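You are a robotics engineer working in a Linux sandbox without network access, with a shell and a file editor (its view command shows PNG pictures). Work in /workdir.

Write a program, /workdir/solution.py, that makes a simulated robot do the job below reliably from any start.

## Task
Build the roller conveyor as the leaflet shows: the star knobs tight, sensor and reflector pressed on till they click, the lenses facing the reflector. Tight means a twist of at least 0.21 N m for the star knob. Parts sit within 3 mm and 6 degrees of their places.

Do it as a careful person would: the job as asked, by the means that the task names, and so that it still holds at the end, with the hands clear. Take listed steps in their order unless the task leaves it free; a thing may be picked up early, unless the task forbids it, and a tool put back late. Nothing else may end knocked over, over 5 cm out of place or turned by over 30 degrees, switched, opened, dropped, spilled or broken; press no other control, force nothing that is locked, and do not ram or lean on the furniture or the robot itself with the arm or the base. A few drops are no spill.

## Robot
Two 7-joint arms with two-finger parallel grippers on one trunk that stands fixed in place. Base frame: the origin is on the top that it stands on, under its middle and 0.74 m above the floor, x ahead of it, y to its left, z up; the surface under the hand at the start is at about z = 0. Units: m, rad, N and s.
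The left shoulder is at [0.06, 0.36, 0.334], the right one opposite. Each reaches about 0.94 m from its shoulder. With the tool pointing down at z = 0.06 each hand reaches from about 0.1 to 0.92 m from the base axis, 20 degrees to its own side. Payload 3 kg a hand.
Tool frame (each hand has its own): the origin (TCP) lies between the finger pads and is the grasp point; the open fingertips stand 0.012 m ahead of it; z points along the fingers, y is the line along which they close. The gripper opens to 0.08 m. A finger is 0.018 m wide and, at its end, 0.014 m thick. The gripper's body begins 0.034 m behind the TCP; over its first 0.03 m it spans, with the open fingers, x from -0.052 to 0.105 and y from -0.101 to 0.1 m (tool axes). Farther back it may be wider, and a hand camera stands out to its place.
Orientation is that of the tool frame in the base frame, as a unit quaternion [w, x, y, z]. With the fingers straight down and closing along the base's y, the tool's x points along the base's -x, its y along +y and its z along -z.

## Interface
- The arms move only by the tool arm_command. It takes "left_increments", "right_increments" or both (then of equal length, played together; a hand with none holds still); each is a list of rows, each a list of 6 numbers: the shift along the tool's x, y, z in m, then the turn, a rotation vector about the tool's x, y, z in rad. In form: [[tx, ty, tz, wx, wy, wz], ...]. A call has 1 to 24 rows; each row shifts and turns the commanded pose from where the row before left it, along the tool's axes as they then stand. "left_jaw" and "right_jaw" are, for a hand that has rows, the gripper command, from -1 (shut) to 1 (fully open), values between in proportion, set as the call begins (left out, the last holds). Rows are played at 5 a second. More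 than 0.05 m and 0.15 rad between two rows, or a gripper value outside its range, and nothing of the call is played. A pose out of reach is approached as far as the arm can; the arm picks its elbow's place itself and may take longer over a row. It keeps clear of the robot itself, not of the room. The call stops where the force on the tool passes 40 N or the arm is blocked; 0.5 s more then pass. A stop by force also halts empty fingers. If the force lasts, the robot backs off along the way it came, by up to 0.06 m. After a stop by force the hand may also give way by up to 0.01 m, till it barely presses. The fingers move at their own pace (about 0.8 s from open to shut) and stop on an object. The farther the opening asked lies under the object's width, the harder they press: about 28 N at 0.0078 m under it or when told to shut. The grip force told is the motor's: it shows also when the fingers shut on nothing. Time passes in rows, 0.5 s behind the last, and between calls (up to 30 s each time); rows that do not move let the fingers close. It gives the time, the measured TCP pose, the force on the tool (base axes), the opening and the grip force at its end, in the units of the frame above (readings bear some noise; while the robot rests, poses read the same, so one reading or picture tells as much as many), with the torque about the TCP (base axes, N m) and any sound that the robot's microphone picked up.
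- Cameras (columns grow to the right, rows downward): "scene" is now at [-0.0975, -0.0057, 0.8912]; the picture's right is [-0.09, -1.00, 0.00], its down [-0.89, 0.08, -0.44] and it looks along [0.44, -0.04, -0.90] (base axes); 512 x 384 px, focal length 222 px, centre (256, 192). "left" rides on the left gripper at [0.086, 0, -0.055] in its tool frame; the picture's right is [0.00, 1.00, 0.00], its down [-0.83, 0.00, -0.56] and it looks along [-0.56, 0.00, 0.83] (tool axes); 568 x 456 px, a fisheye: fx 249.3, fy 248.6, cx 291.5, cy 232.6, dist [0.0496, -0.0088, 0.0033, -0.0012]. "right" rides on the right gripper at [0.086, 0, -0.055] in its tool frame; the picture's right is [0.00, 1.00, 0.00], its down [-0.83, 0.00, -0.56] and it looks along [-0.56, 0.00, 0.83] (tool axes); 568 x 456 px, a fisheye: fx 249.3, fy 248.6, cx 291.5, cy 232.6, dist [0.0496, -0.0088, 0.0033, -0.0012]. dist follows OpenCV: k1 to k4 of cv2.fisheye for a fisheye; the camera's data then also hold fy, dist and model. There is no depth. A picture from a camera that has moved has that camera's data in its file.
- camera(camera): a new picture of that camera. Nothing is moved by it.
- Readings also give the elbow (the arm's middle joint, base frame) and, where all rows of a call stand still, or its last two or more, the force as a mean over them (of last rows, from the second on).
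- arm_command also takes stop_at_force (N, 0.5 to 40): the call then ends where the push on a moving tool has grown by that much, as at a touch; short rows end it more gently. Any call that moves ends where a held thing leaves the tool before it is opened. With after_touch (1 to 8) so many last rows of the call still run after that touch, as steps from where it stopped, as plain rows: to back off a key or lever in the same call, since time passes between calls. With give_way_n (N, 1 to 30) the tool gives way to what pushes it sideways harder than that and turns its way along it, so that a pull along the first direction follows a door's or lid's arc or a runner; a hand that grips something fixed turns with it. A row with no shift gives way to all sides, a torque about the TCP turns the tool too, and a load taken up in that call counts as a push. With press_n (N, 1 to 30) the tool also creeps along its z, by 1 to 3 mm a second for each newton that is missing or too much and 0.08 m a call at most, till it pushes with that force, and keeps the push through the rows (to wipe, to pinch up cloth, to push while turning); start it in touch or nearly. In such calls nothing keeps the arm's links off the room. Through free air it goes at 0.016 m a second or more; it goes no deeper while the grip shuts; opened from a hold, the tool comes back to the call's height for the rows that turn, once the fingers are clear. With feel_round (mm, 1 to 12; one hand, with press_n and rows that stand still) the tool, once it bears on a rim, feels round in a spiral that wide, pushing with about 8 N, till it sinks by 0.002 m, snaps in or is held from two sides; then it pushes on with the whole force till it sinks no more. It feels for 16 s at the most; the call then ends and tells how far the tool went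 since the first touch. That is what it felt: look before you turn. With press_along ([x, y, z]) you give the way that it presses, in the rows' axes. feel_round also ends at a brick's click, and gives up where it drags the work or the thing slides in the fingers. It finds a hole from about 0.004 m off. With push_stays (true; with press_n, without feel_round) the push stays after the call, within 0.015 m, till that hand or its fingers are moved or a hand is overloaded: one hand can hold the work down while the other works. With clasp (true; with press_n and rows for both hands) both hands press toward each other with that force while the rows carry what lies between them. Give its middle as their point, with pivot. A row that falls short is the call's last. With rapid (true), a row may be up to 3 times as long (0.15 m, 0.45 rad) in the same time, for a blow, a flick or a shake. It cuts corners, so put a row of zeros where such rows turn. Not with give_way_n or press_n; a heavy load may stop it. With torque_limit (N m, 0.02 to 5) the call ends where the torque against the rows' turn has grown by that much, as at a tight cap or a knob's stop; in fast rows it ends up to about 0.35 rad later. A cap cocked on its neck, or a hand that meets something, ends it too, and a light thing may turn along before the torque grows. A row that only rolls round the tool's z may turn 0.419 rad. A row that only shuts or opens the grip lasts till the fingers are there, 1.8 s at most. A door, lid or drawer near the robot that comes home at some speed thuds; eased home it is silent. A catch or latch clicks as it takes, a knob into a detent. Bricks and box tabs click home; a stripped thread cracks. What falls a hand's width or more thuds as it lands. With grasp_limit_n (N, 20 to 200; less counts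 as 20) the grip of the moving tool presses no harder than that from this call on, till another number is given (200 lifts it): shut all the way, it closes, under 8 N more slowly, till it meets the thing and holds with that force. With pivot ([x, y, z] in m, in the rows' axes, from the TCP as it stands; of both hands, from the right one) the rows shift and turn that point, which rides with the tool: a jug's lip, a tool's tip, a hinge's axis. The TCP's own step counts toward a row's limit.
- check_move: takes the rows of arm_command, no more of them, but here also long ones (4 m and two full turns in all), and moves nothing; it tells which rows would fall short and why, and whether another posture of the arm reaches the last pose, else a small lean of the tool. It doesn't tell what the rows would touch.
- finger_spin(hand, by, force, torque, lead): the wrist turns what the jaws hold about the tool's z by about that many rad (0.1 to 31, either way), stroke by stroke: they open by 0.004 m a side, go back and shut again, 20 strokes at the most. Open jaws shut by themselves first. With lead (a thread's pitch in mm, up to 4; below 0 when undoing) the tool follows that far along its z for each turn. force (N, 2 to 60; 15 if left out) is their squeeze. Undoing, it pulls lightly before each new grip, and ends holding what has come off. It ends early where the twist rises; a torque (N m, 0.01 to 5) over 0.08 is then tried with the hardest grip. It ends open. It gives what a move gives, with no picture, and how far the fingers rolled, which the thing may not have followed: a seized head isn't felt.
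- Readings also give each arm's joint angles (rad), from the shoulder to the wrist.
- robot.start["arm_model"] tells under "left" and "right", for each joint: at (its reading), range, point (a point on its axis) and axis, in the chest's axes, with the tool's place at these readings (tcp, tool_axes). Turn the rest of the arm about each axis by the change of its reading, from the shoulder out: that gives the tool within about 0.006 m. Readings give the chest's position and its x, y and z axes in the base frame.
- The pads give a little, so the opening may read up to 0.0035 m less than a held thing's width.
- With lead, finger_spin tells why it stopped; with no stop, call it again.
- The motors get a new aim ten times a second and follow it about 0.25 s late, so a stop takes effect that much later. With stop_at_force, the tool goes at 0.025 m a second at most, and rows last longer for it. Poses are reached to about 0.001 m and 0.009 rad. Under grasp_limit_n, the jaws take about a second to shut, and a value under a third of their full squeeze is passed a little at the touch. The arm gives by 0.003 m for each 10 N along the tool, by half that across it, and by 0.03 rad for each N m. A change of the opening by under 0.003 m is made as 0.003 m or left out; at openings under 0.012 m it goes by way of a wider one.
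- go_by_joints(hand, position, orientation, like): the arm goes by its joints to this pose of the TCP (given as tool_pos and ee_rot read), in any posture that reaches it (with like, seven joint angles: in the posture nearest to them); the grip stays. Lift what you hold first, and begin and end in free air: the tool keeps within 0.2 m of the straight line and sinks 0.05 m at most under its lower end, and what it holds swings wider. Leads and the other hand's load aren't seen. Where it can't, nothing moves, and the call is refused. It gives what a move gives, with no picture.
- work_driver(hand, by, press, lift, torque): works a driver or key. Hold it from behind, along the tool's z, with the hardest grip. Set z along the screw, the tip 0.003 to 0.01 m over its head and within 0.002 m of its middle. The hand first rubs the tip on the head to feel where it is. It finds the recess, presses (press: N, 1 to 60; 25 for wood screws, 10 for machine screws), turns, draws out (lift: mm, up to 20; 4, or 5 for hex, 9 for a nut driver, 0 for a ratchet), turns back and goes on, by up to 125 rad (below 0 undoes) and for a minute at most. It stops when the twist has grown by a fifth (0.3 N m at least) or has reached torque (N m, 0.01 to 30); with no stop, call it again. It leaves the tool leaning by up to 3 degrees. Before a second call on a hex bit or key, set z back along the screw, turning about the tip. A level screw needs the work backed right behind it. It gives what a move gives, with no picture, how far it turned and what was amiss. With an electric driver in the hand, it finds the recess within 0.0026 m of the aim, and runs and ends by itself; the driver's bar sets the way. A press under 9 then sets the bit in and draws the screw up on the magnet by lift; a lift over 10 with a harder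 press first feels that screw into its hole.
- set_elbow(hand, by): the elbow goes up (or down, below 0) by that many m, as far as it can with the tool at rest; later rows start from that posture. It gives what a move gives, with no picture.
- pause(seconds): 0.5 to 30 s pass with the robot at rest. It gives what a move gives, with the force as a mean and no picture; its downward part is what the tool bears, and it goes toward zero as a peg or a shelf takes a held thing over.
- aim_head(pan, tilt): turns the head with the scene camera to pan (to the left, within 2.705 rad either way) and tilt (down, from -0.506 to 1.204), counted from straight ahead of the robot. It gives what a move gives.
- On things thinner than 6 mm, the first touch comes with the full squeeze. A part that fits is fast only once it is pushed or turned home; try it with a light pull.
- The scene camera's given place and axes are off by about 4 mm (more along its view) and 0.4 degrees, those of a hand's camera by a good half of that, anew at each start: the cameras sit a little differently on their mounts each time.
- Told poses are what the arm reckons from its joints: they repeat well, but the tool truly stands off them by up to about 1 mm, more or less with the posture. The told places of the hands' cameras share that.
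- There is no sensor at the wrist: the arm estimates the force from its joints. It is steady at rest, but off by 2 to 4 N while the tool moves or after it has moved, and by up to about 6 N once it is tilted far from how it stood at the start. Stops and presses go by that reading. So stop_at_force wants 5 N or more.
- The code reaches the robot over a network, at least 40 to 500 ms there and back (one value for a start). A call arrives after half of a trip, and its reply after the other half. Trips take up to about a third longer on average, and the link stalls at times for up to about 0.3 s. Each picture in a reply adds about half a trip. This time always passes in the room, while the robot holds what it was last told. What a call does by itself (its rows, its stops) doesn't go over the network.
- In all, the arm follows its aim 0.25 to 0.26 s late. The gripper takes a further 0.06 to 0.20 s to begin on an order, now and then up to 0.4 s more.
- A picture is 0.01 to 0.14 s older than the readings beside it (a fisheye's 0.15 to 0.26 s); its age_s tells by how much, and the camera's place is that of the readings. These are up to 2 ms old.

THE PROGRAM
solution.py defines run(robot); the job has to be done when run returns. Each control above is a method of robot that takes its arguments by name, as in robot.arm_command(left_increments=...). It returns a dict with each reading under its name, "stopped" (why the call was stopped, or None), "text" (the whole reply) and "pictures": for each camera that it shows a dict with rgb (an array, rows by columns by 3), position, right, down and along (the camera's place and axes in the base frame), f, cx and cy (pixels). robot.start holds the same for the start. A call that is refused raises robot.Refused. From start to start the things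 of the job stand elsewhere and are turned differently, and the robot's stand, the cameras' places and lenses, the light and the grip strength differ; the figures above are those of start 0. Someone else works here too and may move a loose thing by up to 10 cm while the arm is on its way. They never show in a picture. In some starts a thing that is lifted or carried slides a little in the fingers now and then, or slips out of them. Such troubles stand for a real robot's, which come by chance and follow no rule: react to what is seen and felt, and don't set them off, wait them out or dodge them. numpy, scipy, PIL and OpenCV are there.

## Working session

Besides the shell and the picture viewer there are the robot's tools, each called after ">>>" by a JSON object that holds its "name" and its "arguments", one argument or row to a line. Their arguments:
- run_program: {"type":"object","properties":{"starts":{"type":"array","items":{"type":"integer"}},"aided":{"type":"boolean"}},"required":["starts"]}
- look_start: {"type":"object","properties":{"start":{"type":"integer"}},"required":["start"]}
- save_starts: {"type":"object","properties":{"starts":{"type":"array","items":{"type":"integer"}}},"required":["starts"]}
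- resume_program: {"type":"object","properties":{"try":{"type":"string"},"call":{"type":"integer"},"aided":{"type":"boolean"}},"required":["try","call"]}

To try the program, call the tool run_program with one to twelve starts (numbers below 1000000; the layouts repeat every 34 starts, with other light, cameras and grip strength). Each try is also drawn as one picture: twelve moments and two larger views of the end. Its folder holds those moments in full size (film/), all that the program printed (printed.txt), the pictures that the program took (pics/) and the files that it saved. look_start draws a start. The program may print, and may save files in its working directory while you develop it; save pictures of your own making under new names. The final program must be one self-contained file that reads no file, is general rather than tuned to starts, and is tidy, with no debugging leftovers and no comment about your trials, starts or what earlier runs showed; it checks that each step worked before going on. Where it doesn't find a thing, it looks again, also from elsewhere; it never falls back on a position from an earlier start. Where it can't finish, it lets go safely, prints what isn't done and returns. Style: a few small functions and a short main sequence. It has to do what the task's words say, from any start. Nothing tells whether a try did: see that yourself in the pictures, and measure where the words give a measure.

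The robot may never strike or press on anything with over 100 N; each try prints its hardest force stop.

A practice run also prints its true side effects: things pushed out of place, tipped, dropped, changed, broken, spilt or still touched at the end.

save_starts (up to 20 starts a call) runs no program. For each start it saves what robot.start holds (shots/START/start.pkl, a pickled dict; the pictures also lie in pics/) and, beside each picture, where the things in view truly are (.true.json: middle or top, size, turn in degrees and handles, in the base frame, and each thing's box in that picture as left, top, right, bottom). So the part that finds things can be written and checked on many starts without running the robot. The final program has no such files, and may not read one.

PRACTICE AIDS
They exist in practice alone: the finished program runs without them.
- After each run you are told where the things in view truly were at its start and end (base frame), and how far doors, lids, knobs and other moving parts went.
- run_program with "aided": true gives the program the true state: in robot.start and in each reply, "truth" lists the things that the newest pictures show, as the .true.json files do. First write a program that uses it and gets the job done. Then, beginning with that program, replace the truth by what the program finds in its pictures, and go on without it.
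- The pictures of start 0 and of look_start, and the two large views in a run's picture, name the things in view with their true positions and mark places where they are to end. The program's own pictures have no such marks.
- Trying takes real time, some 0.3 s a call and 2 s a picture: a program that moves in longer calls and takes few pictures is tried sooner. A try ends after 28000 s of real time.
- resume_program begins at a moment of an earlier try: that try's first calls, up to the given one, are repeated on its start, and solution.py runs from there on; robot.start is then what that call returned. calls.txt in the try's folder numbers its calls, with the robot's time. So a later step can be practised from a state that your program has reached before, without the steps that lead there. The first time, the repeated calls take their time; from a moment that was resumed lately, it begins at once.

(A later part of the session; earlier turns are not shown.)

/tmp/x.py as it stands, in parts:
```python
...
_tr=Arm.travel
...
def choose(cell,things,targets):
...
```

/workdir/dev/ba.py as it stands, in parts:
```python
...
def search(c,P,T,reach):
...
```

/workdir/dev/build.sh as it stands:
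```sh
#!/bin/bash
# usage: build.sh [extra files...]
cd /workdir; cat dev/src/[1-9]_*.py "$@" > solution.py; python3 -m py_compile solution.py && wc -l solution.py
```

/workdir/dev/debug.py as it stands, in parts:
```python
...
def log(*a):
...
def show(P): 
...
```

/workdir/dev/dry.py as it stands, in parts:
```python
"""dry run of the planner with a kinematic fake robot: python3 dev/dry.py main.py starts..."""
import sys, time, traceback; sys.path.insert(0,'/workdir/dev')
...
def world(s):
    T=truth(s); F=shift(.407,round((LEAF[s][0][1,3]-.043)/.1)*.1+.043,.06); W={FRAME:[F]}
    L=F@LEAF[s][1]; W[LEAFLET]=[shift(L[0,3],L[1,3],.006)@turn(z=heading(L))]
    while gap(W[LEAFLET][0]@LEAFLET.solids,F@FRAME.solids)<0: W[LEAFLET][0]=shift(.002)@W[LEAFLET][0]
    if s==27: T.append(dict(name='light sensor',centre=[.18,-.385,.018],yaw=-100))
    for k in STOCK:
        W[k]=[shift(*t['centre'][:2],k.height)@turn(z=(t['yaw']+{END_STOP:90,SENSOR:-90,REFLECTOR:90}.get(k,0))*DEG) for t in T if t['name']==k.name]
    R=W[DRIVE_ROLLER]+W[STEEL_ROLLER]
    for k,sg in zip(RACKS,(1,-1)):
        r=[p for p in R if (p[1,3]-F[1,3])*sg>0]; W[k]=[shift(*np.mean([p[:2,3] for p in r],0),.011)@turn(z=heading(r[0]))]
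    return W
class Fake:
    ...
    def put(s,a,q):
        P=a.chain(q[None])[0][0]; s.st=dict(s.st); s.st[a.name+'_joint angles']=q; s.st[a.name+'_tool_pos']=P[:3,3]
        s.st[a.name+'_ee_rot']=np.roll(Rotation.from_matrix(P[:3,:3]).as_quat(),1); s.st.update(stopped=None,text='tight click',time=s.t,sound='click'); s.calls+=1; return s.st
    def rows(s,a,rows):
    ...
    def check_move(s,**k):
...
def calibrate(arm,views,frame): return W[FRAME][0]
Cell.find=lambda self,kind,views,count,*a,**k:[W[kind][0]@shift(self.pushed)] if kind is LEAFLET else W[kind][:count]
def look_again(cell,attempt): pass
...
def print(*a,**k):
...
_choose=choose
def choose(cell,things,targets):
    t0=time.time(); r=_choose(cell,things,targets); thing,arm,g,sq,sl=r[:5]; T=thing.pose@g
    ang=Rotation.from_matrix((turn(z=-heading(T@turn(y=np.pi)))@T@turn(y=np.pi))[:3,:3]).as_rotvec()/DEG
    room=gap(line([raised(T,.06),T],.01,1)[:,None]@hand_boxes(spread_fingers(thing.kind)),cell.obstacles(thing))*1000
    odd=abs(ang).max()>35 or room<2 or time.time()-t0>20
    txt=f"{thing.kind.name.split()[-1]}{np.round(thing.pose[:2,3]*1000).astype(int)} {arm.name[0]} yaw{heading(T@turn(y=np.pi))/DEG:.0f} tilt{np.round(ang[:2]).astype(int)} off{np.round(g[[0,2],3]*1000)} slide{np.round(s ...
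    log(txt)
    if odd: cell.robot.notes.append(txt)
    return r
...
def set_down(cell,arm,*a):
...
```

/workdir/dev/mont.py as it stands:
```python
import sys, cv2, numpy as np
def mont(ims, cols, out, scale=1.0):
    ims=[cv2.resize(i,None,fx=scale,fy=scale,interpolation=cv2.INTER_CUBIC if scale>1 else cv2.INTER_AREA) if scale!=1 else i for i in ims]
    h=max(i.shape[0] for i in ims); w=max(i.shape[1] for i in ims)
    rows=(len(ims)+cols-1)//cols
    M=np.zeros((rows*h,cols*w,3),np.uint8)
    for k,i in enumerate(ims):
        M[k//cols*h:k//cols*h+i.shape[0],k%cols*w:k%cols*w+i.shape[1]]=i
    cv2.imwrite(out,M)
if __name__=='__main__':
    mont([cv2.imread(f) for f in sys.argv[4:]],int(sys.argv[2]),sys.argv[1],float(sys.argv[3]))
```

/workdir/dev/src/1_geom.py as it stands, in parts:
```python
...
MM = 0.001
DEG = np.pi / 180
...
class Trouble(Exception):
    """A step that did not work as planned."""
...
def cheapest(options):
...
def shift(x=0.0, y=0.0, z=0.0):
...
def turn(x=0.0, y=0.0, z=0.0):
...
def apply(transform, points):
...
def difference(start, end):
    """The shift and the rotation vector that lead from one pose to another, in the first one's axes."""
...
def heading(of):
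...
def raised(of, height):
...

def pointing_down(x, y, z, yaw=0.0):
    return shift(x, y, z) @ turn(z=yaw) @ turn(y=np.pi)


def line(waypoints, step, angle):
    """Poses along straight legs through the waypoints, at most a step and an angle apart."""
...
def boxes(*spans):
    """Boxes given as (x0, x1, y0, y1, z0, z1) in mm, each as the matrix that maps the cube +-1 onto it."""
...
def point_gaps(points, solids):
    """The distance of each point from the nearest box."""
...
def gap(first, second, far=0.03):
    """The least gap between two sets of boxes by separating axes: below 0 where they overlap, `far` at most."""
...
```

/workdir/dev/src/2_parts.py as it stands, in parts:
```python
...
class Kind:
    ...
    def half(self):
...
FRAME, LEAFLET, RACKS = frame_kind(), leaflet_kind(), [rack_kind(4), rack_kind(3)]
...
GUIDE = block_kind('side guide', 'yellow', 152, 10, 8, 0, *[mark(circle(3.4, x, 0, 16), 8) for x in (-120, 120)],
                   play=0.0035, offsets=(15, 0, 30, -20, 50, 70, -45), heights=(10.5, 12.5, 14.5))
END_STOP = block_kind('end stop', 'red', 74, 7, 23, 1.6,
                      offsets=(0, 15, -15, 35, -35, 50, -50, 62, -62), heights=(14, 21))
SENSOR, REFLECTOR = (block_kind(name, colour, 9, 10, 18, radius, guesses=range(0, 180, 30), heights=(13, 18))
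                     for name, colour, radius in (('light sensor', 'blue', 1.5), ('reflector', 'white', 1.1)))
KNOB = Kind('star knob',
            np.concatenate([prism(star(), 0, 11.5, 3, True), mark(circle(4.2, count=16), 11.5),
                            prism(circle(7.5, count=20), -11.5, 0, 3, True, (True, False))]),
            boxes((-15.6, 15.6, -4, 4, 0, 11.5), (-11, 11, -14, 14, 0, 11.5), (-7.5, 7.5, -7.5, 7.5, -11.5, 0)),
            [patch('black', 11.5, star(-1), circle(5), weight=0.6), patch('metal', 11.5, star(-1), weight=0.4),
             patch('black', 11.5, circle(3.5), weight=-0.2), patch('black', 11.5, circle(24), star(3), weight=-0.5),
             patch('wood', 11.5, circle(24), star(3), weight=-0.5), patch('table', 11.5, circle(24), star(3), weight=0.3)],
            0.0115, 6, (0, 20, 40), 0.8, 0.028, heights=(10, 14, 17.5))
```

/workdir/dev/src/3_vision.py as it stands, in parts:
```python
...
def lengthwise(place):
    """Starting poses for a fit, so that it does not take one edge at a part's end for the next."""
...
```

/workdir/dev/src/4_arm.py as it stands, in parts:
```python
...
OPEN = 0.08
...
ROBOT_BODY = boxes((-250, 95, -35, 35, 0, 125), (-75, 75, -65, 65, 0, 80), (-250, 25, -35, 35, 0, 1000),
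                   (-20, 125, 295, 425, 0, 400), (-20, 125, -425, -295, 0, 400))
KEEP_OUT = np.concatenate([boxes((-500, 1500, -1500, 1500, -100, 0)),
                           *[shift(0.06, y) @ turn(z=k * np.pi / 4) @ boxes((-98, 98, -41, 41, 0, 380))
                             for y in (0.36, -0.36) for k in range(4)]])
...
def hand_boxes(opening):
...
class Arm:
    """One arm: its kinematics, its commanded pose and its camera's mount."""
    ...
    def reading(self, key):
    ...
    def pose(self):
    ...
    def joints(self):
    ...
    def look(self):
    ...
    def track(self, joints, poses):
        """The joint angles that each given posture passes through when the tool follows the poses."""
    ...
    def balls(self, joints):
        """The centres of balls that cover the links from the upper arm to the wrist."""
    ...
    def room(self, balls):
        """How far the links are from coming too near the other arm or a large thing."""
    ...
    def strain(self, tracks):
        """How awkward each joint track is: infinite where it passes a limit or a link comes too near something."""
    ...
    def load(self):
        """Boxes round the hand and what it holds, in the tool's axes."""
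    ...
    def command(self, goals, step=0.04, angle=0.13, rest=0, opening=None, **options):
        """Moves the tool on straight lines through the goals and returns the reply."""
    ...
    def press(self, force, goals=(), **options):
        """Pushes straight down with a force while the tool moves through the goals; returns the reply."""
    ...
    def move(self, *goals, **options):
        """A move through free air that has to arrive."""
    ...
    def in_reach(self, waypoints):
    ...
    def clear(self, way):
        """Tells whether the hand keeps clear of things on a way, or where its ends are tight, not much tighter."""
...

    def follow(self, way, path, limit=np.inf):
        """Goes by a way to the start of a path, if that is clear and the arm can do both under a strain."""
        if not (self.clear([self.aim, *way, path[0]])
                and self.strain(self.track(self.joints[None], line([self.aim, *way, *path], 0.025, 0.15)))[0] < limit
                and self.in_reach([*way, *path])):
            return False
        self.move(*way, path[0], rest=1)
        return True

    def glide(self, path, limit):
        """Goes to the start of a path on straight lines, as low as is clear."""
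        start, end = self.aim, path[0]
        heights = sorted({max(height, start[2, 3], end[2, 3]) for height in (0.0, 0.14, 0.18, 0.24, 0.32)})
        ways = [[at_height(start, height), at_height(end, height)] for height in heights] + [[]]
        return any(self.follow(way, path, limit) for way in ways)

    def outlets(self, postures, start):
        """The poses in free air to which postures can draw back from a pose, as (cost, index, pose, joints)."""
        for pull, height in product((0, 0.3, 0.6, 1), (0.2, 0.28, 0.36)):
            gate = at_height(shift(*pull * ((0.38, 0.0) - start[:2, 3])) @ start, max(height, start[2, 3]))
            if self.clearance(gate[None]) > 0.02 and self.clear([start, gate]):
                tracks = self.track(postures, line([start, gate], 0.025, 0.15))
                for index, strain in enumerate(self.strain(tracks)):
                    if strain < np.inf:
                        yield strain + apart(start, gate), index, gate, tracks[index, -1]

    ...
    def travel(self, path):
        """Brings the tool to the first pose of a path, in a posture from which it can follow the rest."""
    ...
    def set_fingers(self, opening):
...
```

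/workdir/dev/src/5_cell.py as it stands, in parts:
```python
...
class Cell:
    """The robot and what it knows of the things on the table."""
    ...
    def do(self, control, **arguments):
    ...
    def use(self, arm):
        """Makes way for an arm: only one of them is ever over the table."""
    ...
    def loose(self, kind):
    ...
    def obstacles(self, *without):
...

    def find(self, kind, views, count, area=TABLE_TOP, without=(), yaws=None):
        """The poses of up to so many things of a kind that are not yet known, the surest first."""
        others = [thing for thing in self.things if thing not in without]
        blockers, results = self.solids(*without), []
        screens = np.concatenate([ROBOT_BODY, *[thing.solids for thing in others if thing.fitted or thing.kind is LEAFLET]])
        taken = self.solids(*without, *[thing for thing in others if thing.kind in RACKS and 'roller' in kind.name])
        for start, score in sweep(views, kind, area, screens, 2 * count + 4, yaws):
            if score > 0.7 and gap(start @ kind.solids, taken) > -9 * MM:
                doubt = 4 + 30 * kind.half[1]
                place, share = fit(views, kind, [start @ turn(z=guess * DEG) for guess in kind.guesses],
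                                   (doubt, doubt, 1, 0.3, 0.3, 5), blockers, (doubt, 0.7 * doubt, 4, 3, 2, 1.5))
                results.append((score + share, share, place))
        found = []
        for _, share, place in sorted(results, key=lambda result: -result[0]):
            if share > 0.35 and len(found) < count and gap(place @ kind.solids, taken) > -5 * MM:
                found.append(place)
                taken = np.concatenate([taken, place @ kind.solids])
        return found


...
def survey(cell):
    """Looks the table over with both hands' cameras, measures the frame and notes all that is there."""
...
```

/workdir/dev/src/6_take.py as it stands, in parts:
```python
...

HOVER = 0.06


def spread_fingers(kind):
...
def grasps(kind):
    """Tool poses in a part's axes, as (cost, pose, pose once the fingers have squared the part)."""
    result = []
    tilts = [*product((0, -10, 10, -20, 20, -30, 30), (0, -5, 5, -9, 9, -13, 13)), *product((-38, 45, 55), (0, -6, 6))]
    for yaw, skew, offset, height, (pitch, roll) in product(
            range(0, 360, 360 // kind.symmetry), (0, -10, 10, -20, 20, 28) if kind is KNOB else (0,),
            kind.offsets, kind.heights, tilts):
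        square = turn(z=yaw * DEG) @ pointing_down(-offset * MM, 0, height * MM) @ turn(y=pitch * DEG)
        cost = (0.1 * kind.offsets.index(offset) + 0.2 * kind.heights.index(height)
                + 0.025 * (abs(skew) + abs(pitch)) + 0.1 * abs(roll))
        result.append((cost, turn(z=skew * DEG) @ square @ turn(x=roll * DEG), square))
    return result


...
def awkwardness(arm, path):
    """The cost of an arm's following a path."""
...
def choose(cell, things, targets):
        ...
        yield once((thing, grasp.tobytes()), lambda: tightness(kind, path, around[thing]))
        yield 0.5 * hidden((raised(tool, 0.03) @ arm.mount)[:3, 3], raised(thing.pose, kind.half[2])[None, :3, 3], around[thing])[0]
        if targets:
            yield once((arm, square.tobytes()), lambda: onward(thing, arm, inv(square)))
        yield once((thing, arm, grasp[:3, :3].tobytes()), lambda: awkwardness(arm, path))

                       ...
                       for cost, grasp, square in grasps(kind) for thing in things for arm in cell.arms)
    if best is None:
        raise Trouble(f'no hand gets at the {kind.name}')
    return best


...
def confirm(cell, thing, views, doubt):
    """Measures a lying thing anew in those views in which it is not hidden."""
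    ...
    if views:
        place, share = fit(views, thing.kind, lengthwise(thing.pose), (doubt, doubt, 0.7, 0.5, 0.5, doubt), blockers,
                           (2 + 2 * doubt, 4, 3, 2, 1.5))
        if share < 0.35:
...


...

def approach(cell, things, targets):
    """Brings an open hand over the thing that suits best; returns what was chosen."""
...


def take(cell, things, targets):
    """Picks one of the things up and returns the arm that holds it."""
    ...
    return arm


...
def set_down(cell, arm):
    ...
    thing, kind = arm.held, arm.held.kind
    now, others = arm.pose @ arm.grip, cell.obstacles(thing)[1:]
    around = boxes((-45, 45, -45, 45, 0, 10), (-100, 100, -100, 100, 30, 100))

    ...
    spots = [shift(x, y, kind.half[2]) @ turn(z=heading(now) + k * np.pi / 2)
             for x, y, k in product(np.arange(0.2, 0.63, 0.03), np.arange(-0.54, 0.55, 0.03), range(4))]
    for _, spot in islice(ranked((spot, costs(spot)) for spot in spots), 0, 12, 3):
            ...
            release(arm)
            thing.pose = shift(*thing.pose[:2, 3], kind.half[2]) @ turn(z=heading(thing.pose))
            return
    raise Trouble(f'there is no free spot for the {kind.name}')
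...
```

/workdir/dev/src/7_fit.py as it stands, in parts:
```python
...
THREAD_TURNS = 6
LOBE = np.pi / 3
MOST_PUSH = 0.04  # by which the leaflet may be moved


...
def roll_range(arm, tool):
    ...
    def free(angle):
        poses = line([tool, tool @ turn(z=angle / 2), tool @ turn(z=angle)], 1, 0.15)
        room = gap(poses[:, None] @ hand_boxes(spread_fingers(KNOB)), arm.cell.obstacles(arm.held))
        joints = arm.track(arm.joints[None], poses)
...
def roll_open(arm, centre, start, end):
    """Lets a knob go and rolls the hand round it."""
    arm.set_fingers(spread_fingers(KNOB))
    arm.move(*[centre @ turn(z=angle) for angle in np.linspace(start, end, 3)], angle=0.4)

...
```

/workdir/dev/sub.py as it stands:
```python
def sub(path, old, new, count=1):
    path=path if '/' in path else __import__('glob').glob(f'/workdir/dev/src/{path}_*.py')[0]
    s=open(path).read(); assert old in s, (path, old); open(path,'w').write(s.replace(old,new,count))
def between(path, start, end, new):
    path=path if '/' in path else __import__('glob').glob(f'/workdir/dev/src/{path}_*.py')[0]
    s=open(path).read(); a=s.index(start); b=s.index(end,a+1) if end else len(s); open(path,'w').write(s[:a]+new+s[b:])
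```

```bash
cd /workdir
cat > /tmp/m.py <<'EOF'


def run(robot):
    cell = Cell(robot); survey(cell)
    rows = []
    base = lambda t: np.hypot(t.pose[0, 3] - .06, abs(t.pose[1, 3]) - .36)
    thing = min((t for t in cell.things if t.kind in (KNOB, SENSOR, REFLECTOR)), key=base)
    log('thing', thing.kind.name, show(thing.pose), base(thing))
    H = hand_boxes(spread_fingers(thing.kind))
    obs = np.concatenate([KEEP_OUT[:1], ROBOT_BODY[:3]])
    cands = []
    for pitch, roll, yaw, dz in product((0, -20, -30, -38, 30, 45, 55, 65), (0, -13, 13), range(0, 360, 15), (0,)):
        tool = pointing_down(*thing.pose[:2, 3], thing.kind.half[2] + thing.kind.heights[-1] * MM, yaw * DEG) @ turn(y=pitch * DEG) @ turn(x=roll * DEG)
        g = gap(tool @ H, KEEP_OUT[1:], .05)
        if gap(tool @ H, obs) > .001 and g > -.03: cands.append((g, pitch, roll, yaw, tool))
    cands.sort(key=lambda c: -c[0]); cands = cands[:110]
    for arm in cell.arms:
        cell.use(arm); arm.set_fingers(spread_fingers(thing.kind)); arm.travel([pointing_down(.38, np.sign(thing.pose[1, 3]) * .12, .22)])
        for g, pitch, roll, yaw, tool in cands:
            poses = line([arm.aim, raised(tool, .06), tool], 1, 1)
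            t = robot.check_move(**{f'{arm.name}_increments': [difference(a, b).round(6).tolist() for a, b in zip(poses, poses[1:])]})['text']
            ok = 2 if 'every row' in t else 1 if 'another posture' in t else 0
            rows.append((arm.name, g, pitch, roll, yaw, ok, awkwardness(arm, [raised(tool, .06), tool]), t, tool))
    pickle.dump(rows, open('rows.pkl', 'wb'))
EOF
dev/build.sh /tmp/m.py dev/debug.py
```

```text
1574 solution.py
```

>>> {"name": "run_program", "arguments": {
  "starts": [31,27]
}}

```text
start 31: the program ran to its end; ended at 169 s after 274 calls; force stops 0; side effects: none; picture: runs/022_start31/film.png
truly, at the start (base frame, m): drive roller middle [0.404, 0.376, 0.02], turned -80.0 degrees; steel roller middle [0.358, 0.368, 0.02], turned -80.0 degrees; steel roller middle [0.449, 0.384, 0.02], turned -80.0 degrees; steel roller middle [0.494, 0.391, 0.02], turned -80.0 degrees; steel roller middle [0.5, -0.275, 0.02], turned -105.0 degrees; steel roller middle [0.544, -0.287, 0.02], turned -105.0 degrees; steel roller middle [0.589, -0.298, 0.02], turned -105.0 degrees; side guide middle [0.19, -0.02, 0.008], turned -92.0 degrees; side guide middle [0.282, 0.017, 0.008], turned -94.0 degrees; end stop middle [0.237, -0.27, 0.023], turned 9.0 degrees; star knob middle [0.169, 0.306, 0.012], turned -128.0 degrees; star knob middle [0.29, -0.175, 0.012], turned -77.0 degrees; star knob middle [0.241, 0.286, 0.012], turned -57.0 degrees; star knob middle [0.299, -0.272, 0.012], turned -103.0 degrees; light sensor middle [0.341, -0.197, 0.018], turned -100.0 degrees; reflector middle [0.262, 0.399, 0.018], turned -57.0 degrees
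truly, at the end (base frame, m): drive roller middle [0.404, 0.376, 0.02], turned -80.0 degrees; steel roller middle [0.358, 0.368, 0.02], turned -80.0 degrees; steel roller middle [0.449, 0.384, 0.02], turned -80.0 degrees; steel roller middle [0.494, 0.391, 0.02], turned -80.0 degrees; steel roller middle [0.5, -0.275, 0.02], turned -105.0 degrees; steel roller middle [0.544, -0.287, 0.02], turned -105.0 degrees; steel roller middle [0.589, -0.298, 0.02], turned -105.0 degrees; side guide middle [0.19, -0.02, 0.008], turned -92.0 degrees; side guide middle [0.282, 0.017, 0.008], turned -94.0 degrees; end stop middle [0.237, -0.27, 0.023], turned 9.0 degrees; star knob middle [0.169, 0.306, 0.012], turned -128.0 degrees; star knob middle [0.29, -0.175, 0.012], turned -77.0 degrees; star knob middle [0.241, 0.286, 0.012], turned -57.0 degrees; star knob middle [0.299, -0.272, 0.012], turned -103.0 degrees; light sensor middle [0.341, -0.197, 0.018], turned -100.0 degrees; reflector middle [0.262, 0.399, 0.018], turned -57.0 degrees

start 27: the program ran to its end; ended at 151 s after 276 calls; force stops 0; side effects: none; picture: runs/022_start27/film.png
truly, at the start (base frame, m): drive roller middle [0.513, 0.295, 0.02], turned -96.0 degrees; steel roller middle [0.468, 0.3, 0.02], turned -96.0 degrees; steel roller middle [0.559, 0.29, 0.02], turned -96.0 degrees; steel roller middle [0.605, 0.285, 0.02], turned -96.0 degrees; steel roller middle [0.423, -0.402, 0.02], turned -91.0 degrees; steel roller middle [0.469, -0.402, 0.02], turned -91.0 degrees; steel roller middle [0.515, -0.403, 0.02], turned -91.0 degrees; side guide middle [0.204, -0.008, 0.008], turned -92.0 degrees; side guide middle [0.264, -0.057, 0.008], turned -89.0 degrees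; end stop middle [0.228, -0.376, 0.023], turned 4.0 degrees; star knob middle [0.384, 0.251, 0.012], turned -112.0 degrees; star knob middle [0.358, -0.302, 0.012], turned -69.0 degrees; star knob middle [0.365, 0.155, 0.012], turned -113.0 degrees; star knob middle [0.203, -0.245, 0.012], turned -72.0 degrees; reflector middle [0.159, 0.172, 0.018], turned -98.0 degrees; leaflet middle [0.65, -0.084, 0.133], turned -96.0 degrees
truly, at the end (base frame, m): drive roller middle [0.513, 0.295, 0.02], turned -96.0 degrees; steel roller middle [0.468, 0.3, 0.02], turned -96.0 degrees; steel roller middle [0.559, 0.29, 0.02], turned -96.0 degrees; steel roller middle [0.605, 0.285, 0.02], turned -96.0 degrees; steel roller middle [0.423, -0.402, 0.02], turned -91.0 degrees; steel roller middle [0.469, -0.402, 0.02], turned -91.0 degrees; steel roller middle [0.515, -0.403, 0.02], turned -91.0 degrees; side guide middle [0.204, -0.008, 0.008], turned -92.0 degrees; side guide middle [0.264, -0.057, 0.008], turned -89.0 degrees; end stop middle [0.228, -0.376, 0.023], turned 4.0 degrees; star knob middle [0.384, 0.251, 0.012], turned -112.0 degrees; star knob middle [0.358, -0.302, 0.012], turned -69.0 degrees; star knob middle [0.365, 0.155, 0.012], turned -113.0 degrees; star knob middle [0.203, -0.245, 0.012], turned -72.0 degrees; light sensor middle [0.183, -0.384, 0.018], turned -113.0 degrees; reflector middle [0.159, 0.172, 0.018], turned -98.0 degrees
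```

```bash
cd /workdir && python3 - <<'EOF'
import pickle,numpy as np
for s in (31,27):
    R=pickle.load(open(f'runs/022_start{s}/rows.pkl','rb'))
    for arm in ('left','right'):
        r=[x for x in R if x[0]==arm]
        print(s,arm,'ok by gap:',[(lo,f"{sum(x[5]>0 for x in r if lo<=x[1]*1000<lo+5)}/{sum(1 for x in r if lo<=x[1]*1000<lo+5)}") for lo in range(-25,20,5) if any(lo<=x[1]*1000<lo+5 for x in r)])
        print('   ',' '.join(f"g{x[1]*1000:.0f},p{x[2]},r{x[3]},y{x[4]},a{x[6]:.1f}" for x in [x for x in r if x[5]][:14]))
        import collections,re
        print('   ',collections.Counter(re.search(r'row \d: ([^;]*)',x[7]).group(1)[:40] for x in r if not x[5]).most_common(3))
EOF
grep thing runs/022_*/log.txt | cut -c1-150
```

```text
31 left ok by gap: [(-25, '0/25'), (-20, '0/20'), (-15, '0/22'), (-10, '0/17'), (-5, '7/19'), (0, '3/3')]
    g1,p55,r-13,y330,a0.9 g1,p55,r-13,y345,a1.0 g0,p55,r13,y315,a1.1 g-1,p-38,r-13,y135,ainf g-1,p-38,r13,y165,ainf g-1,p55,r0,y330,ainf g-2,p55,r13,y330,ainf g-2,p-38,r0,y150,ainf g-4,p55,r0,y345,ainf g-4,p-38,r0,y165,ainf
    [("the arm would meet the robot's body", 59), ('joint 2, 4 at its end (1 is at the shoul', 26), ('joint 4 at its end (1 is at the shoulder', 8)]
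31 right ok by gap: [(-25, '0/25'), (-20, '0/20'), (-15, '0/22'), (-10, '0/17'), (-5, '10/19'), (0, '3/3')]
    g1,p55,r-13,y330,a0.8 g1,p55,r-13,y345,a1.3 g0,p55,r13,y315,a1.3 g-1,p-38,r13,y150,ainf g-1,p-38,r-13,y135,ainf g-1,p-38,r0,y135,ainf g-1,p-38,r13,y165,ainf g-1,p55,r0,y330,ainf g-2,p55,r13,y330,ainf g-2,p-38,r0,y150,ainf g-2,p-38,r-13,y150,ainf g-4,p55,r0,y345,ainf g-4,p-38,r0,y165,ainf
    [("the arm would meet the robot's body", 82), ('the arm would meet the other arm', 13), ('joint 6, 7 at its end (1 is at the shoul', 1)]
27 left ok by gap: [(-15, '0/22'), (-10, '0/35'), (-5, '3/25'), (0, '4/15'), (5, '2/12'), (10, '0/1')]
    g7,p-38,r-13,y165,a1.7 g7,p-38,r0,y180,a1.8 g5,p65,r13,y0,ainf g4,p-38,r-13,y180,a1.5 g4,p55,r13,y0,a1.9 g3,p-38,r0,y195,a1.6 g-1,p-30,r-13,y150,ainf g-1,p-30,r-13,y165,ainf g-2,p-30,r0,y180,ainf
    [('the arm is stretched', 35), ('the arm would meet the other arm', 35), ("the arm would meet the robot's body", 31)]
27 right ok by gap: [(-15, '0/22'), (-10, '5/35'), (-5, '13/25'), (0, '9/15'), (5, '11/12'), (10, '1/1')]
    g10,p65,r0,y0,a0.0 g9,p65,r13,y345,a0.0 g9,p65,r-13,y15,a0.0 g9,p55,r13,y345,a0.7 g8,p55,r-13,y15,a0.7 g8,p55,r0,y0,a0.8 g7,p-38,r-13,y165,a2.7 g7,p-38,r13,y195,a2.7 g6,p65,r-13,y0,a0.0 g5,p55,r-13,y0,a0.6 g5,p-38,r13,y180,ainf g5,p65,r0,y345,a0.0 g5,p65,r13,y0,a0.2 g4,p-38,r-13,y180,ainf
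    [("the arm would meet the robot's body", 59), ('joint 4 at its end (1 is at the shoulder', 6), ('joint 2, 4 at its end (1 is at the shoul', 4)]
runs/022_start27/log.txt:[  65.2 #46] thing light sensor [ 183.27 -383.63   19.08][  0.02   0.14 157.63] 0.12551854114658645
runs/022_start31/log.txt:[  65.0 #43] thing star knob [168.85 306.    11.61][-0.   -0.04 51.28] 0.12150955937448422
```

```bash
cd /workdir && PYTHONPATH=dev python3 - <<'EOF'
from sub import *
sub('4','boxes((-98, 98, -41, 41, 0, 380))','boxes((-95, 95, -39, 39, 0, 380))')
sub('6',"    tilts = [*product((0, -10, 10, -20, 20, -30, 30), (0, -5, 5, -9, 9, -13, 13)), *product((-38, 45, 55), (0, -6, 6))]",
"    tilts = [*product((0, -10, 10, -20, 20, -30, 30), (0, -5, 5, -9, 9, -13, 13)),\n             *product((-38, 45, 55, 65), (0, -7, 7, -13, 13))]")
sub('2',"0.0115, 6, (0, 20, 40), 0.8, 0.028, heights","0.0115, 6, (0, 20, 40), 0.8, 0.028, 0.004, heights")
sub('7',"hand_boxes(spread_fingers(KNOB)), arm.cell","hand_boxes(ROUND_KNOB), arm.cell")
sub('7',"    arm.set_fingers(spread_fingers(KNOB))\n","    arm.set_fingers(ROUND_KNOB)\n")
sub('7',"LOBE = np.pi / 3\n","LOBE = np.pi / 3\nROUND_KNOB = 0.04  # the opening at which the fingers pass round a knob\n")
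sub('1','''def pointing_down(''','''def upright(of, z):
    return shift(*of[:2, 3], z) @ turn(z=heading(of))


def pointing_down(''')
sub('5','''    def find(self, kind''','''    def resting(self, kind, place):
        """The pose of a thing that stands at a place: on the table, or a roller in a rack."""
        racked = any(thing.kind in RACKS and point_gaps(place[:3, 3], thing.solids) < 0.02 for thing in self.things)
        return upright(place, kind.height if racked else kind.half[2])

    def find(self, kind''')
sub('6',"lengthwise(thing.pose), (doubt, doubt, 0.7, 0.5, 0.5, doubt), blockers,\n                           (2 + 2 * doubt, 4, 3, 2, 1.5))",
"lengthwise(cell.resting(thing.kind, thing.pose)),\n                           (doubt, doubt, 0.7, 0.5, 0.5, doubt), blockers, (2 + 2 * doubt, 4, 3, 2, 1.5))")
sub('6',"            thing.pose = shift(*thing.pose[:2, 3], kind.half[2]) @ turn(z=heading(thing.pose))\n","            thing.pose = upright(thing.pose, kind.half[2])\n")
sub('6',"""    if best is None:
        raise Trouble(f'no hand gets at the {kind.name}')
    return best""","    return best")
between('6','def approach(','def take(','''def clear_around(cell, thing):
    """Moves the loose part that lies nearest to a thing out of the way."""
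    others = [other for kind in (GUIDE, KNOB, SENSOR, REFLECTOR, END_STOP) for other in cell.loose(kind) if other is not thing]
    for other in sorted(others, key=lambda other: gap(other.solids, thing.solids, 0.2)):
        if gap(other.solids, thing.solids, 0.2) < 0.15 and choose(cell, [other], []):
            return set_down(cell, take(cell, [other], []))
    raise Trouble(f'no hand gets at the {thing.kind.name}')


def approach(cell, things, targets):
    """Brings an open hand over the thing that suits best; returns what was chosen."""
    for _ in range(6):
        choice = choose(cell, things, targets)
        if choice is None:
            clear_around(cell, things[0])
            continue
        thing, arm, grasp, _, slide = choice
        tool = thing.pose @ grasp
        cell.use(arm)
        arm.set_fingers(spread_fingers(thing.kind))
        with suppress(NoWay):
            arm.travel([raised(tool, HOVER), tool, slide @ tool, raised(slide @ tool, HOVER)])
            return choice
    raise Trouble(f'no arm finds a way to the {things[0].kind.name}')


''')
sub('dev/dry.py',"t0=time.time(); r=_choose(cell,things,targets); thing","t0=time.time(); r=_choose(cell,things,targets)\n    if r is None: cell.robot.notes.append(f'nochoice {things[0].kind.name} {time.time()-t0:.0f}s'); return r\n    thing")
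sub('dev/dry.py',"sound='click'","heard='snap'")
sub('dev/dry.py',"centre=[.18,-.385,.018],yaw=-100","centre=[.183,-.384,.018],yaw=-113")
EOF
export OMP_NUM_THREADS=1; (timeout 560 python3 dev/dry.py - 7 31 17 > /tmp/d1.txt 2>&1 &) ; timeout 560 python3 dev/dry.py - 27 23 18 > /tmp/d2.txt 2>&1; sleep 5; cat /tmp/d1.txt /tmp/d2.txt | cut -c1-520; cat /tmp/x.py
```

```text
7 ok sim117s real67s calls56 push0 nochoice star knob 9s | setdown[ 410 -420] | setdown[ 590 -330] | !!drive roller: no hand gets at the star knob | nochoice star knob 8s | !!Stopped: gave up on the drive roller. Not done: drive roller, steel rolle
31 ok sim637s real90s calls315 push0 knob[169 306] r yaw140 tilt[  0 -38] off[ 0. 14.] slide[0 0] room2.2 12s | setdown[ 380 -300]
17 ok sim604s real60s calls299 push0 
27 ok sim678s real85s calls337 push0 roller[513 295] l yaw84 tilt[0 0] off[0. 4.] slide[0 0] room2.0 0s | !!far side guide: the right arm finds no way to [ 0.5 -0.   0.1] | setdown[ 470 -540] | knob[365 155] l yaw-93 tilt[0 0] off[ 0. 18.] slide[0 0] room1.8 8s | nochoice light sensor 0s | stop[ 228 -376] r yaw-86 tilt[-6 55] off[-35.  14.] slide[0 0] room14.0 4s | setdown[ 320 -540] | sensor[ 183 -384] r yaw-23 tilt[ 0 65] off[ 0. 18.] slide[0 0] room4
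23 ok sim621s real76s calls305 push0 setdown[620 360] | knob[336 259] l yaw103 tilt[13  0] off[ 0. 18.] slide[7 7] room1.5 11s
18 ok sim607s real82s calls293 push0 knob[ 285 -263] l yaw-45 tilt[0 0] off[ 0. 10.] slide[0 0] room9.5 21s | reflector[240 423] l yaw-28 tilt[ 0 55] off[ 0. 18.] slide[0 0] room14.7 3s
import builtins
_tr=Arm.travel
def _t(self,path):
    try: _tr(self,path)
    except NoWay:
        e=self.entries(path)[:16]; inl=list(self.outlets(np.array([q for q,_ in e]),path[0])) if e else []
        P=path[0]
        builtins.print('NOWAY',self.name,np.round(P[:3,3]*1000),'yaw',round(heading(P@turn(y=np.pi))/DEG),np.round(P[:3,2],2),'entries',len(e),np.round([s for _,s in e[:4]],1),'inlets',len(inl),'outlets',len(list(self.outlets(self.joints[None],self.aim))),'clear',round(self.clearance(P[None])*1000),'q',np.round(e[0][0],1) if e else '')
        raise
Arm.travel=_t
_ch0=choose
def choose(cell,things,targets):
    try: return _ch0(cell,things,targets)
    except Trouble:
        import collections
        for thing in things:
            slide=way_out(cell,thing); obs=cell.obstacles(thing); C=collections.Counter(); good=[]
            names=[('KEEP',KEEP_OUT[1:]),('table',KEEP_OUT[:1]),('body',ROBOT_BODY)]+[(t.kind.name,t.solids) for t in cell.things if t is not thing]
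            for cost,g,sq in grasps(thing.kind)[::3]:
                tool=thing.pose@g; path=[raised(tool,HOVER),tool,slide@tool,raised(slide@tool,HOVER)]
                if tightness(thing.kind,path,obs)<np.inf: good.append((tool,path)); C['free']+=1
            builtins.print('NOHAND',thing.kind.name,np.round(thing.pose[:2,3]*1000),round(heading(thing.pose)/DEG),'slide',slide[:2,3],dict(C),'near',[(n,round(gap(thing.solids,s,.2)*1000)) for n,s in names if gap(thing.solids,s,.2)<.09 and n!='table'])
            for tool,path in good[::max(1,len(good)//5)][:6]:
                builtins.print('   yaw',round(heading(tool@turn(y=np.pi))/DEG),np.round(tool[:3,2],2),[(len(a.postures(path[0])),len(a.postures(tool)),len(a.entries(path))) for a in cell.arms])
        raise SystemExit
_out=Arm.outlets
def _t2(self,path):
    try: _t(self,path)
    except NoWay:
        s=self.aim; builtins.print('  now',round(self.clearance(s[None])*1000,1),'up',[round(self.clearance(raised(s,h)[None])*1000,1) for h in (.01,.02,.03,.05,.08,.12)],'strain',self.strain(self.track(self.joints[None],line([s,raised(s,.12)],.02,.1))),np.round(self.joints,1)); raise
Arm.travel=_t2
```

```bash
cd /workdir && export OMP_NUM_THREADS=1; (timeout 300 python3 dev/dry.py /tmp/y.py 7 > /tmp/d1.txt 2>&1 &) ; sed -i 's/^_ch0=choose/_ch0=None/; /^def choose/,/raise SystemExit/d' /tmp/x.py; echo "STEPS=STEPS[7:8]" >> /tmp/x.py; timeout 300 python3 dev/dry.py /tmp/x.py 27 2>&1 | cut -c1-300; sleep 10; cut -c1-250 /tmp/d1.txt
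```

```text
27 ok sim90s real4s calls38 push0 
7 [367.  149.   11.5] -92.0 [407.  43.  60.] [('frame', array([407.,  43.]))]
  room 0.2 path 0.2 yaw 8 [ -3.  22. -97.] z 29 hand box 0 vs [407. 189.  11.] [np.float64(0.3), np.float64(0.9)]
  room 0.2 path 0.2 yaw -172 [ -3.  22. -97.] z 29 hand box 4 vs [407. 189.  11.] [np.float64(0.3), np.float64(1.0)]
  room 0.1 path 0.1 yaw 18 [ -7.  21. -97.] z 29 hand box 0 vs [407. 189.  11.] [np.float64(0.3), np.float64(0.9)]
  room 0.1 path 0.1 yaw -162 [ -7.  21. -97.] z 29 hand box 4 vs [407. 189.  11.] [np.float64(0.3), np.float64(0.9)]
  room -0.8 path -0.8 yaw -4 [  2.  22. -97.] z 29 hand box 8 vs [331.  43.  41.] [np.float64(0.3), np.float64(1.0)]
7 ok sim56s real3s calls18 push0 
```

View /workdir/shots/7/pics/000_scene.png

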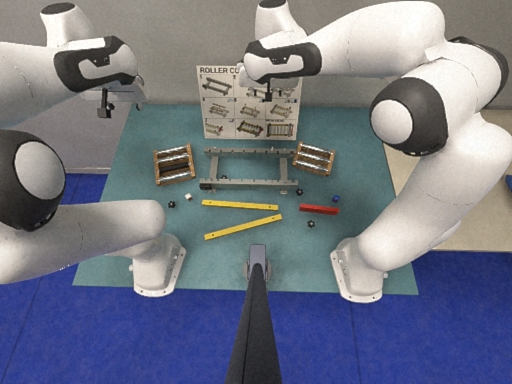

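```bash
cd /workdir && export OMP_NUM_THREADS=1; (echo "KNOB.offsets=(0,7,-7); KNOB.heights=(14,17.5,19)"; sed 's/res\[:5\]/res[:4]/' /tmp/y.py) > /tmp/y2.py; (timeout 400 python3 dev/dry.py /tmp/y2.py 7 > /tmp/d1.txt 2>&1 &) ; sed -i 's/^STEPS=.*/STEPS=STEPS[:8]/' /tmp/x.py; timeout 300 python3 dev/dry.py /tmp/x.py 27 2>&1 | cut -c1-300; sleep 20; cut -c1-250 /tmp/d1.txt
```

```text
NOWAY right [483. -46. 126.] yaw 90 [-0.  0. -1.] entries 16 [0.1 0.1 0.1 0.1] inlets 192 outlets 0 clear 15 q [ 0.6  0.3  0.   2.3 -0.   0.6 -0.9]
  now 4.6 up [np.float64(6.0), np.float64(6.0), np.float64(11.5), 30.0, 30.0, 30.0] strain [inf] [ 0.2  0.3  0.8  2.7 -0.7  0.3 -3. ]
NOWAY right [ 335. -539.   62.] yaw -2 [ 0. -0. -1.] entries 16 [0.5 0.6 0.5 0.7] inlets 57 outlets 0 clear 30 q [ 1.2 -0.3 -2.   2.8 -1.1  0.3  0.2]
  now 21.5 up [30.0, 30.0, 30.0, 30.0, 30.0, 30.0] strain [inf] [-0.1  0.1  1.3  2.7 -0.3  0.4 -3.3]
27 ok sim273s real35s calls129 push0 roller[513 295] l yaw84 tilt[0 0] off[0. 4.] slide[0 0] room2.0 0s | !!far side guide: the right arm finds no way to [ 0.5 -0.   0.1] | setdown[ 470 -540]
7 [367.  149.   11.5] -92.0 [407.  43.  60.] [('frame', array([407.,  43.]))]
  room 1.7 path 1.7 yaw 8 [ -3.  22. -97.] z 30 hand box 0 vs [407. 189.  11.] [np.float64(0.3), np.float64(0.9)]
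  room 1.7 path 1.7 yaw -172 [ -3.  22. -97.] z 30 hand box 4 vs [407. 189.  11.] [np.float64(0.3), np.float64(0.9)]
  room 1.7 path 1.7 yaw 8 [ -3.  22. -97.] z 30 hand box 3 vs [331.  43.  41.] [np.float64(0.3), np.float64(0.9)]
  room 1.7 path 1.7 yaw -172 [ -3.  22. -97.] z 30 hand box 7 vs [331.  43.  41.] [np.float64(0.3), np.float64(0.9)]
7 ok sim56s real6s calls18 push0 
```

```bash
cd /workdir && export OMP_NUM_THREADS=1; cat >> /tmp/x.py <<'EOF'
def _t3(self,path):
    try: _tr(self,path)
    except NoWay:
        s=self.aim; tr=self.track(self.joints[None],line([s,raised(s,.12)],.03,.1))[0]
        np.set_printoptions(precision=2)
        builtins.print(np.round(s[:3,3]*1000), np.round(s[:3,2],2), self.low, self.high)
        for q in tr: builtins.print(q, np.round(self.room(self.balls(q))[0]*1000 if self.room(self.balls(q)).ndim>1 else self.room(self.balls(q))*1000))
        builtins.print(np.round(self.balls(q)*1000)); raise SystemExit
Arm.travel=_t3
EOF
timeout 300 python3 dev/dry.py /tmp/x.py 27 2>&1 | cut -c1-200
```

```text
[205.   7.  73.] [ 0.  0. -1.] [-2.86 -1.73 -2.86  0.1  -2.86 -0.58 -3.65] [2.86 1.73 2.86 3.04 2.86 3.12 2.08]
[ 0.21  0.28  0.84  2.69 -0.69  0.33 -2.99] [ 61. 163. 156.  81.  87. 120.  78.]
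[ 0.05  0.19  1.05  2.72 -0.48  0.36 -3.14] [ 66. 169. 164.  80.  74. 107.  90.]
[-0.25  0.03  1.43  2.75 -0.08  0.39 -3.42] [ 70. 175. 175.  87.  65.  82.  90.]
[-0.35 -0.09  1.63  2.84  0.4   0.42 -3.75] [ 69. 174. 163.  83.  44.  55.  66.]
[ 1.52 -0.2  -0.32  2.77 -0.04  0.53 -3.46] [ 65. 169. 184.  95.  64.  79.  84.]
[ 1.48 -0.23 -0.3   2.72 -0.11  0.64 -3.4 ] [ 64. 167. 185. 101.  75.  85.  92.]
[[  56. -407.  539.]
 [  54. -430.  642.]
 [  85. -356.  660.]
 [ 116. -263.  573.]
 [ 148. -170.  486.]
 [ 179.  -77.  399.]
 [ 192.  -35.  346.]]
27 FAIL SystemExit() sim224s real21s calls105 push0 roller[513 295] l yaw84 tilt[0 0] off[0. 4.] slide[0 0] room2.0 0s
```

```bash
cd /workdir && PYTHONPATH=dev python3 - <<'EOF'
from sub import *
between('4','    def follow(','    def glide(','''    def follow(self, way, path, limit=np.inf):
        """Goes by a way to the start of a path, if it is clear and the arm can do both, under a strain, and get away."""
        if not self.clear([self.aim, *way, path[0]]):
            return False
        lead = self.track(self.joints[None], line([self.aim, *way, path[0]], 0.025, 0.15))
        tracks = np.concatenate([lead, self.track(lead[:, -1], line(path, 0.025, 0.15))], 1)
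        if not (self.strain(tracks)[0] < limit and any(self.outlets(lead[:, -1], path[0])) and self.in_reach([*way, *path])):
            return False
        self.move(*way, path[0], rest=1)
        return True

''')
sub('4',"product((0, 0.3, 0.6, 1), (0.2, 0.28, 0.36))","product((0, 0.3, 0.6, 1), (0.2, 0.28, 0.36, 0.13))")
sub('6',"np.arange(0.2, 0.63, 0.03), np.arange(-0.54, 0.55, 0.03), range(4))]","np.arange(0.2, 0.63, 0.03), np.arange(-0.51, 0.52, 0.03), range(4))]")
sub('6',"    now, others = arm.pose @ arm.grip, cell.obstacles(thing)[1:]\n","    now, others = arm.pose @ arm.grip, np.concatenate([cell.obstacles(thing)[1:], TABLE_EDGES])\n")
sub('6',"HOVER = 0.06\n","HOVER = 0.06\nTABLE_EDGES = boxes((0, 800, 580, 700, 0, 20), (0, 800, -700, -580, 0, 20))\n")
sub('6','''def clear_around(cell, thing):
    """Moves the loose part that lies nearest to a thing out of the way."""
''','''def slide_out(cell, knob):
    """Draws a knob out of a corner of the frame, with the shut fingertips on its top; tells whether it could."""
    x, y = apply(inv(cell.frame.pose), knob.pose[:3, 3])[:2]
    goal = apply(cell.frame.pose, (np.clip(x, -0.015, 0.015), np.clip(y, -0.08, 0.08), 0))
    way = shift(*(goal - knob.pose[:3, 3])[:2])

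    def costs(arm, tool):
        yield 0.2 * arm.parked + 0.2 * abs(heading(tool @ turn(y=np.pi)))
        room = gap(line([raised(tool, HOVER), tool, way @ tool], 0.012, 1)[:, None] @ hand_boxes(0), cell.obstacles(knob))
        yield 0 if room > 1.5 * MM else np.inf
        yield awkwardness(arm, [raised(tool, HOVER), tool, way @ tool])

    tools = [shift(*-0.1 * way[:3, 3]) @ pointing_down(*knob.pose[:2, 3], 0.0355, yaw * DEG) for yaw in range(0, 360, 15)]
    _, best = cheapest(((arm, tool), costs(arm, tool)) for tool in tools for arm in cell.arms)
    if best is None or not 0.01 < norm(way[:3, 3]) < 0.07:
        return False
    arm, tool = best
    cell.use(arm)
    arm.set_fingers(0)
    arm.travel([raised(tool, HOVER), tool, way @ tool])
    arm.move(raised(tool, 0.004))
    arm.command([raised(tool, -0.003)], step=0.002, stop_at_force=5)
    arm.press(5, [way @ arm.aim], step=0.004)
    arm.move(raised(arm.aim, HOVER))
    arm.set_fingers(OPEN)
    area = np.repeat(goal[:2], 2) + 0.06 * np.array([-1, 1, -1, 1])
    for knob.pose in cell.find(KNOB, [arm.look()], 1, area, [knob]):
        return True
    raise Trouble('the star knob is no longer to be seen')


def clear_around(cell, thing):
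    """Frees a thing that no hand gets at: slides it out, or moves the loose part nearest to it out of the way."""
    if thing.kind is KNOB and slide_out(cell, thing):
        return
''')
sub('6',"            return set_down(cell, take(cell, [other], []))\n","            set_down(cell, take(cell, [other], []))\n            return\n")
sub('dev/dry.py',"Cell.find=lambda self,kind,views,count,*a,**k:[W[kind][0]@shift(self.pushed)] if kind is LEAFLET else W[kind][:count]",
"Cell.find=lambda self,kind,views,count,*a,**k:[W[kind][0]@shift(self.pushed)] if kind is LEAFLET else [shift(np.mean(a[0][:2]),np.mean(a[0][2:]),kind.height)] if a else W[kind][:count]")
EOF
export OMP_NUM_THREADS=1; (timeout 560 python3 dev/dry.py - 7 31 0 > /tmp/d1.txt 2>&1 &) ; timeout 560 python3 dev/dry.py - 27 28 30 > /tmp/d2.txt 2>&1; sleep 20; cat /tmp/d1.txt /tmp/d2.txt | cut -c1-420
```

```text
7 ok sim626s real80s calls318 push0 nochoice star knob 9s | setdown[590 420] | reflector[275 283] l yaw37 tilt[-7 45] off[ 0. 18.] slide[0 0] room4.3 1s
31 ok sim629s real86s calls317 push0 knob[169 306] r yaw140 tilt[  0 -38] off[ 0. 14.] slide[0 0] room2.2 12s | setdown[ 380 -300]
27 ok sim652s real69s calls328 push0 roller[513 295] l yaw84 tilt[0 0] off[0. 4.] slide[0 0] room2.0 0s | knob[365 155] l yaw-93 tilt[0 0] off[ 0. 18.] slide[0 0] room1.8 8s | nochoice light sensor 0s | stop[ 228 -376] r yaw-86 tilt[-6 55] off[-35.  14.] slide[0 0] room14.0 4s | setdown[ 320 -420] | sensor[ 183 -384] r yaw-23 tilt[ 0 55] off[ 0. 13.] slide[0 0] room4.9 0s | setdown[ 620 -420] | LIMIT right [ 392. -23
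28 ok sim595s real63s calls294 push0 range[-60.  60.]
30 ok sim595s real111s calls307 push0 knob[ 309 -293] l yaw-61 tilt[0 0] off[ 0. 10.] slide[0 0] room9.5 24s | knob[347 259] l yaw101 tilt[13  0] off[ 0. 18.] slide[0 0] room2.3 23s | knob[157 292] r yaw132 tilt[  0 -38] off[ 0. 14.] slide[0 0] room2.6 12s | setdown[ 380 -450] | reflector[223 340] l yaw-16 tilt[ 0 45] off[ 0. 18.] slide[0 0] room21.2 2s
```

```bash
cd /workdir
cat > dev/m_twist.py <<'EOF'


KNOBS = []
_release = release
def release(arm, *a):
    if arm.held.kind is KNOB and arm.pose[2, 3] > .08: KNOBS.append((arm, arm.aim))
    _release(arm, *a)
_co = carry_out
def carry_out(cell, step):
    log('STEP', step.name); _co(cell, step)
_main = run
def run(robot):
    _main(robot); cell = CELL[0]; log('JOB OVER')
    for arm, tool in KNOBS[1:3]:
        cell.use(arm); arm.set_fingers(ROUND_KNOB); arm.travel([raised(tool, .05), tool]); arm.move(tool, rest=1); arm.set_fingers(0)
        T = [arm.reading('ft_torque')[2]]
        for k in range(12):
            arm.command([arm.aim @ turn(z=-(.04 if k < 6 else .2))], angle=.4, rest=3); T.append(arm.reading('ft_torque')[2])
        arm.set_fingers(ROUND_KNOB); T.append(arm.reading('ft_torque')[2]); arm.move(raised(arm.aim, .06))
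        log('TWIST', np.array(T))
EOF
dev/build.sh dev/m_twist.py dev/debug.py
```

```text
1629 solution.py
```

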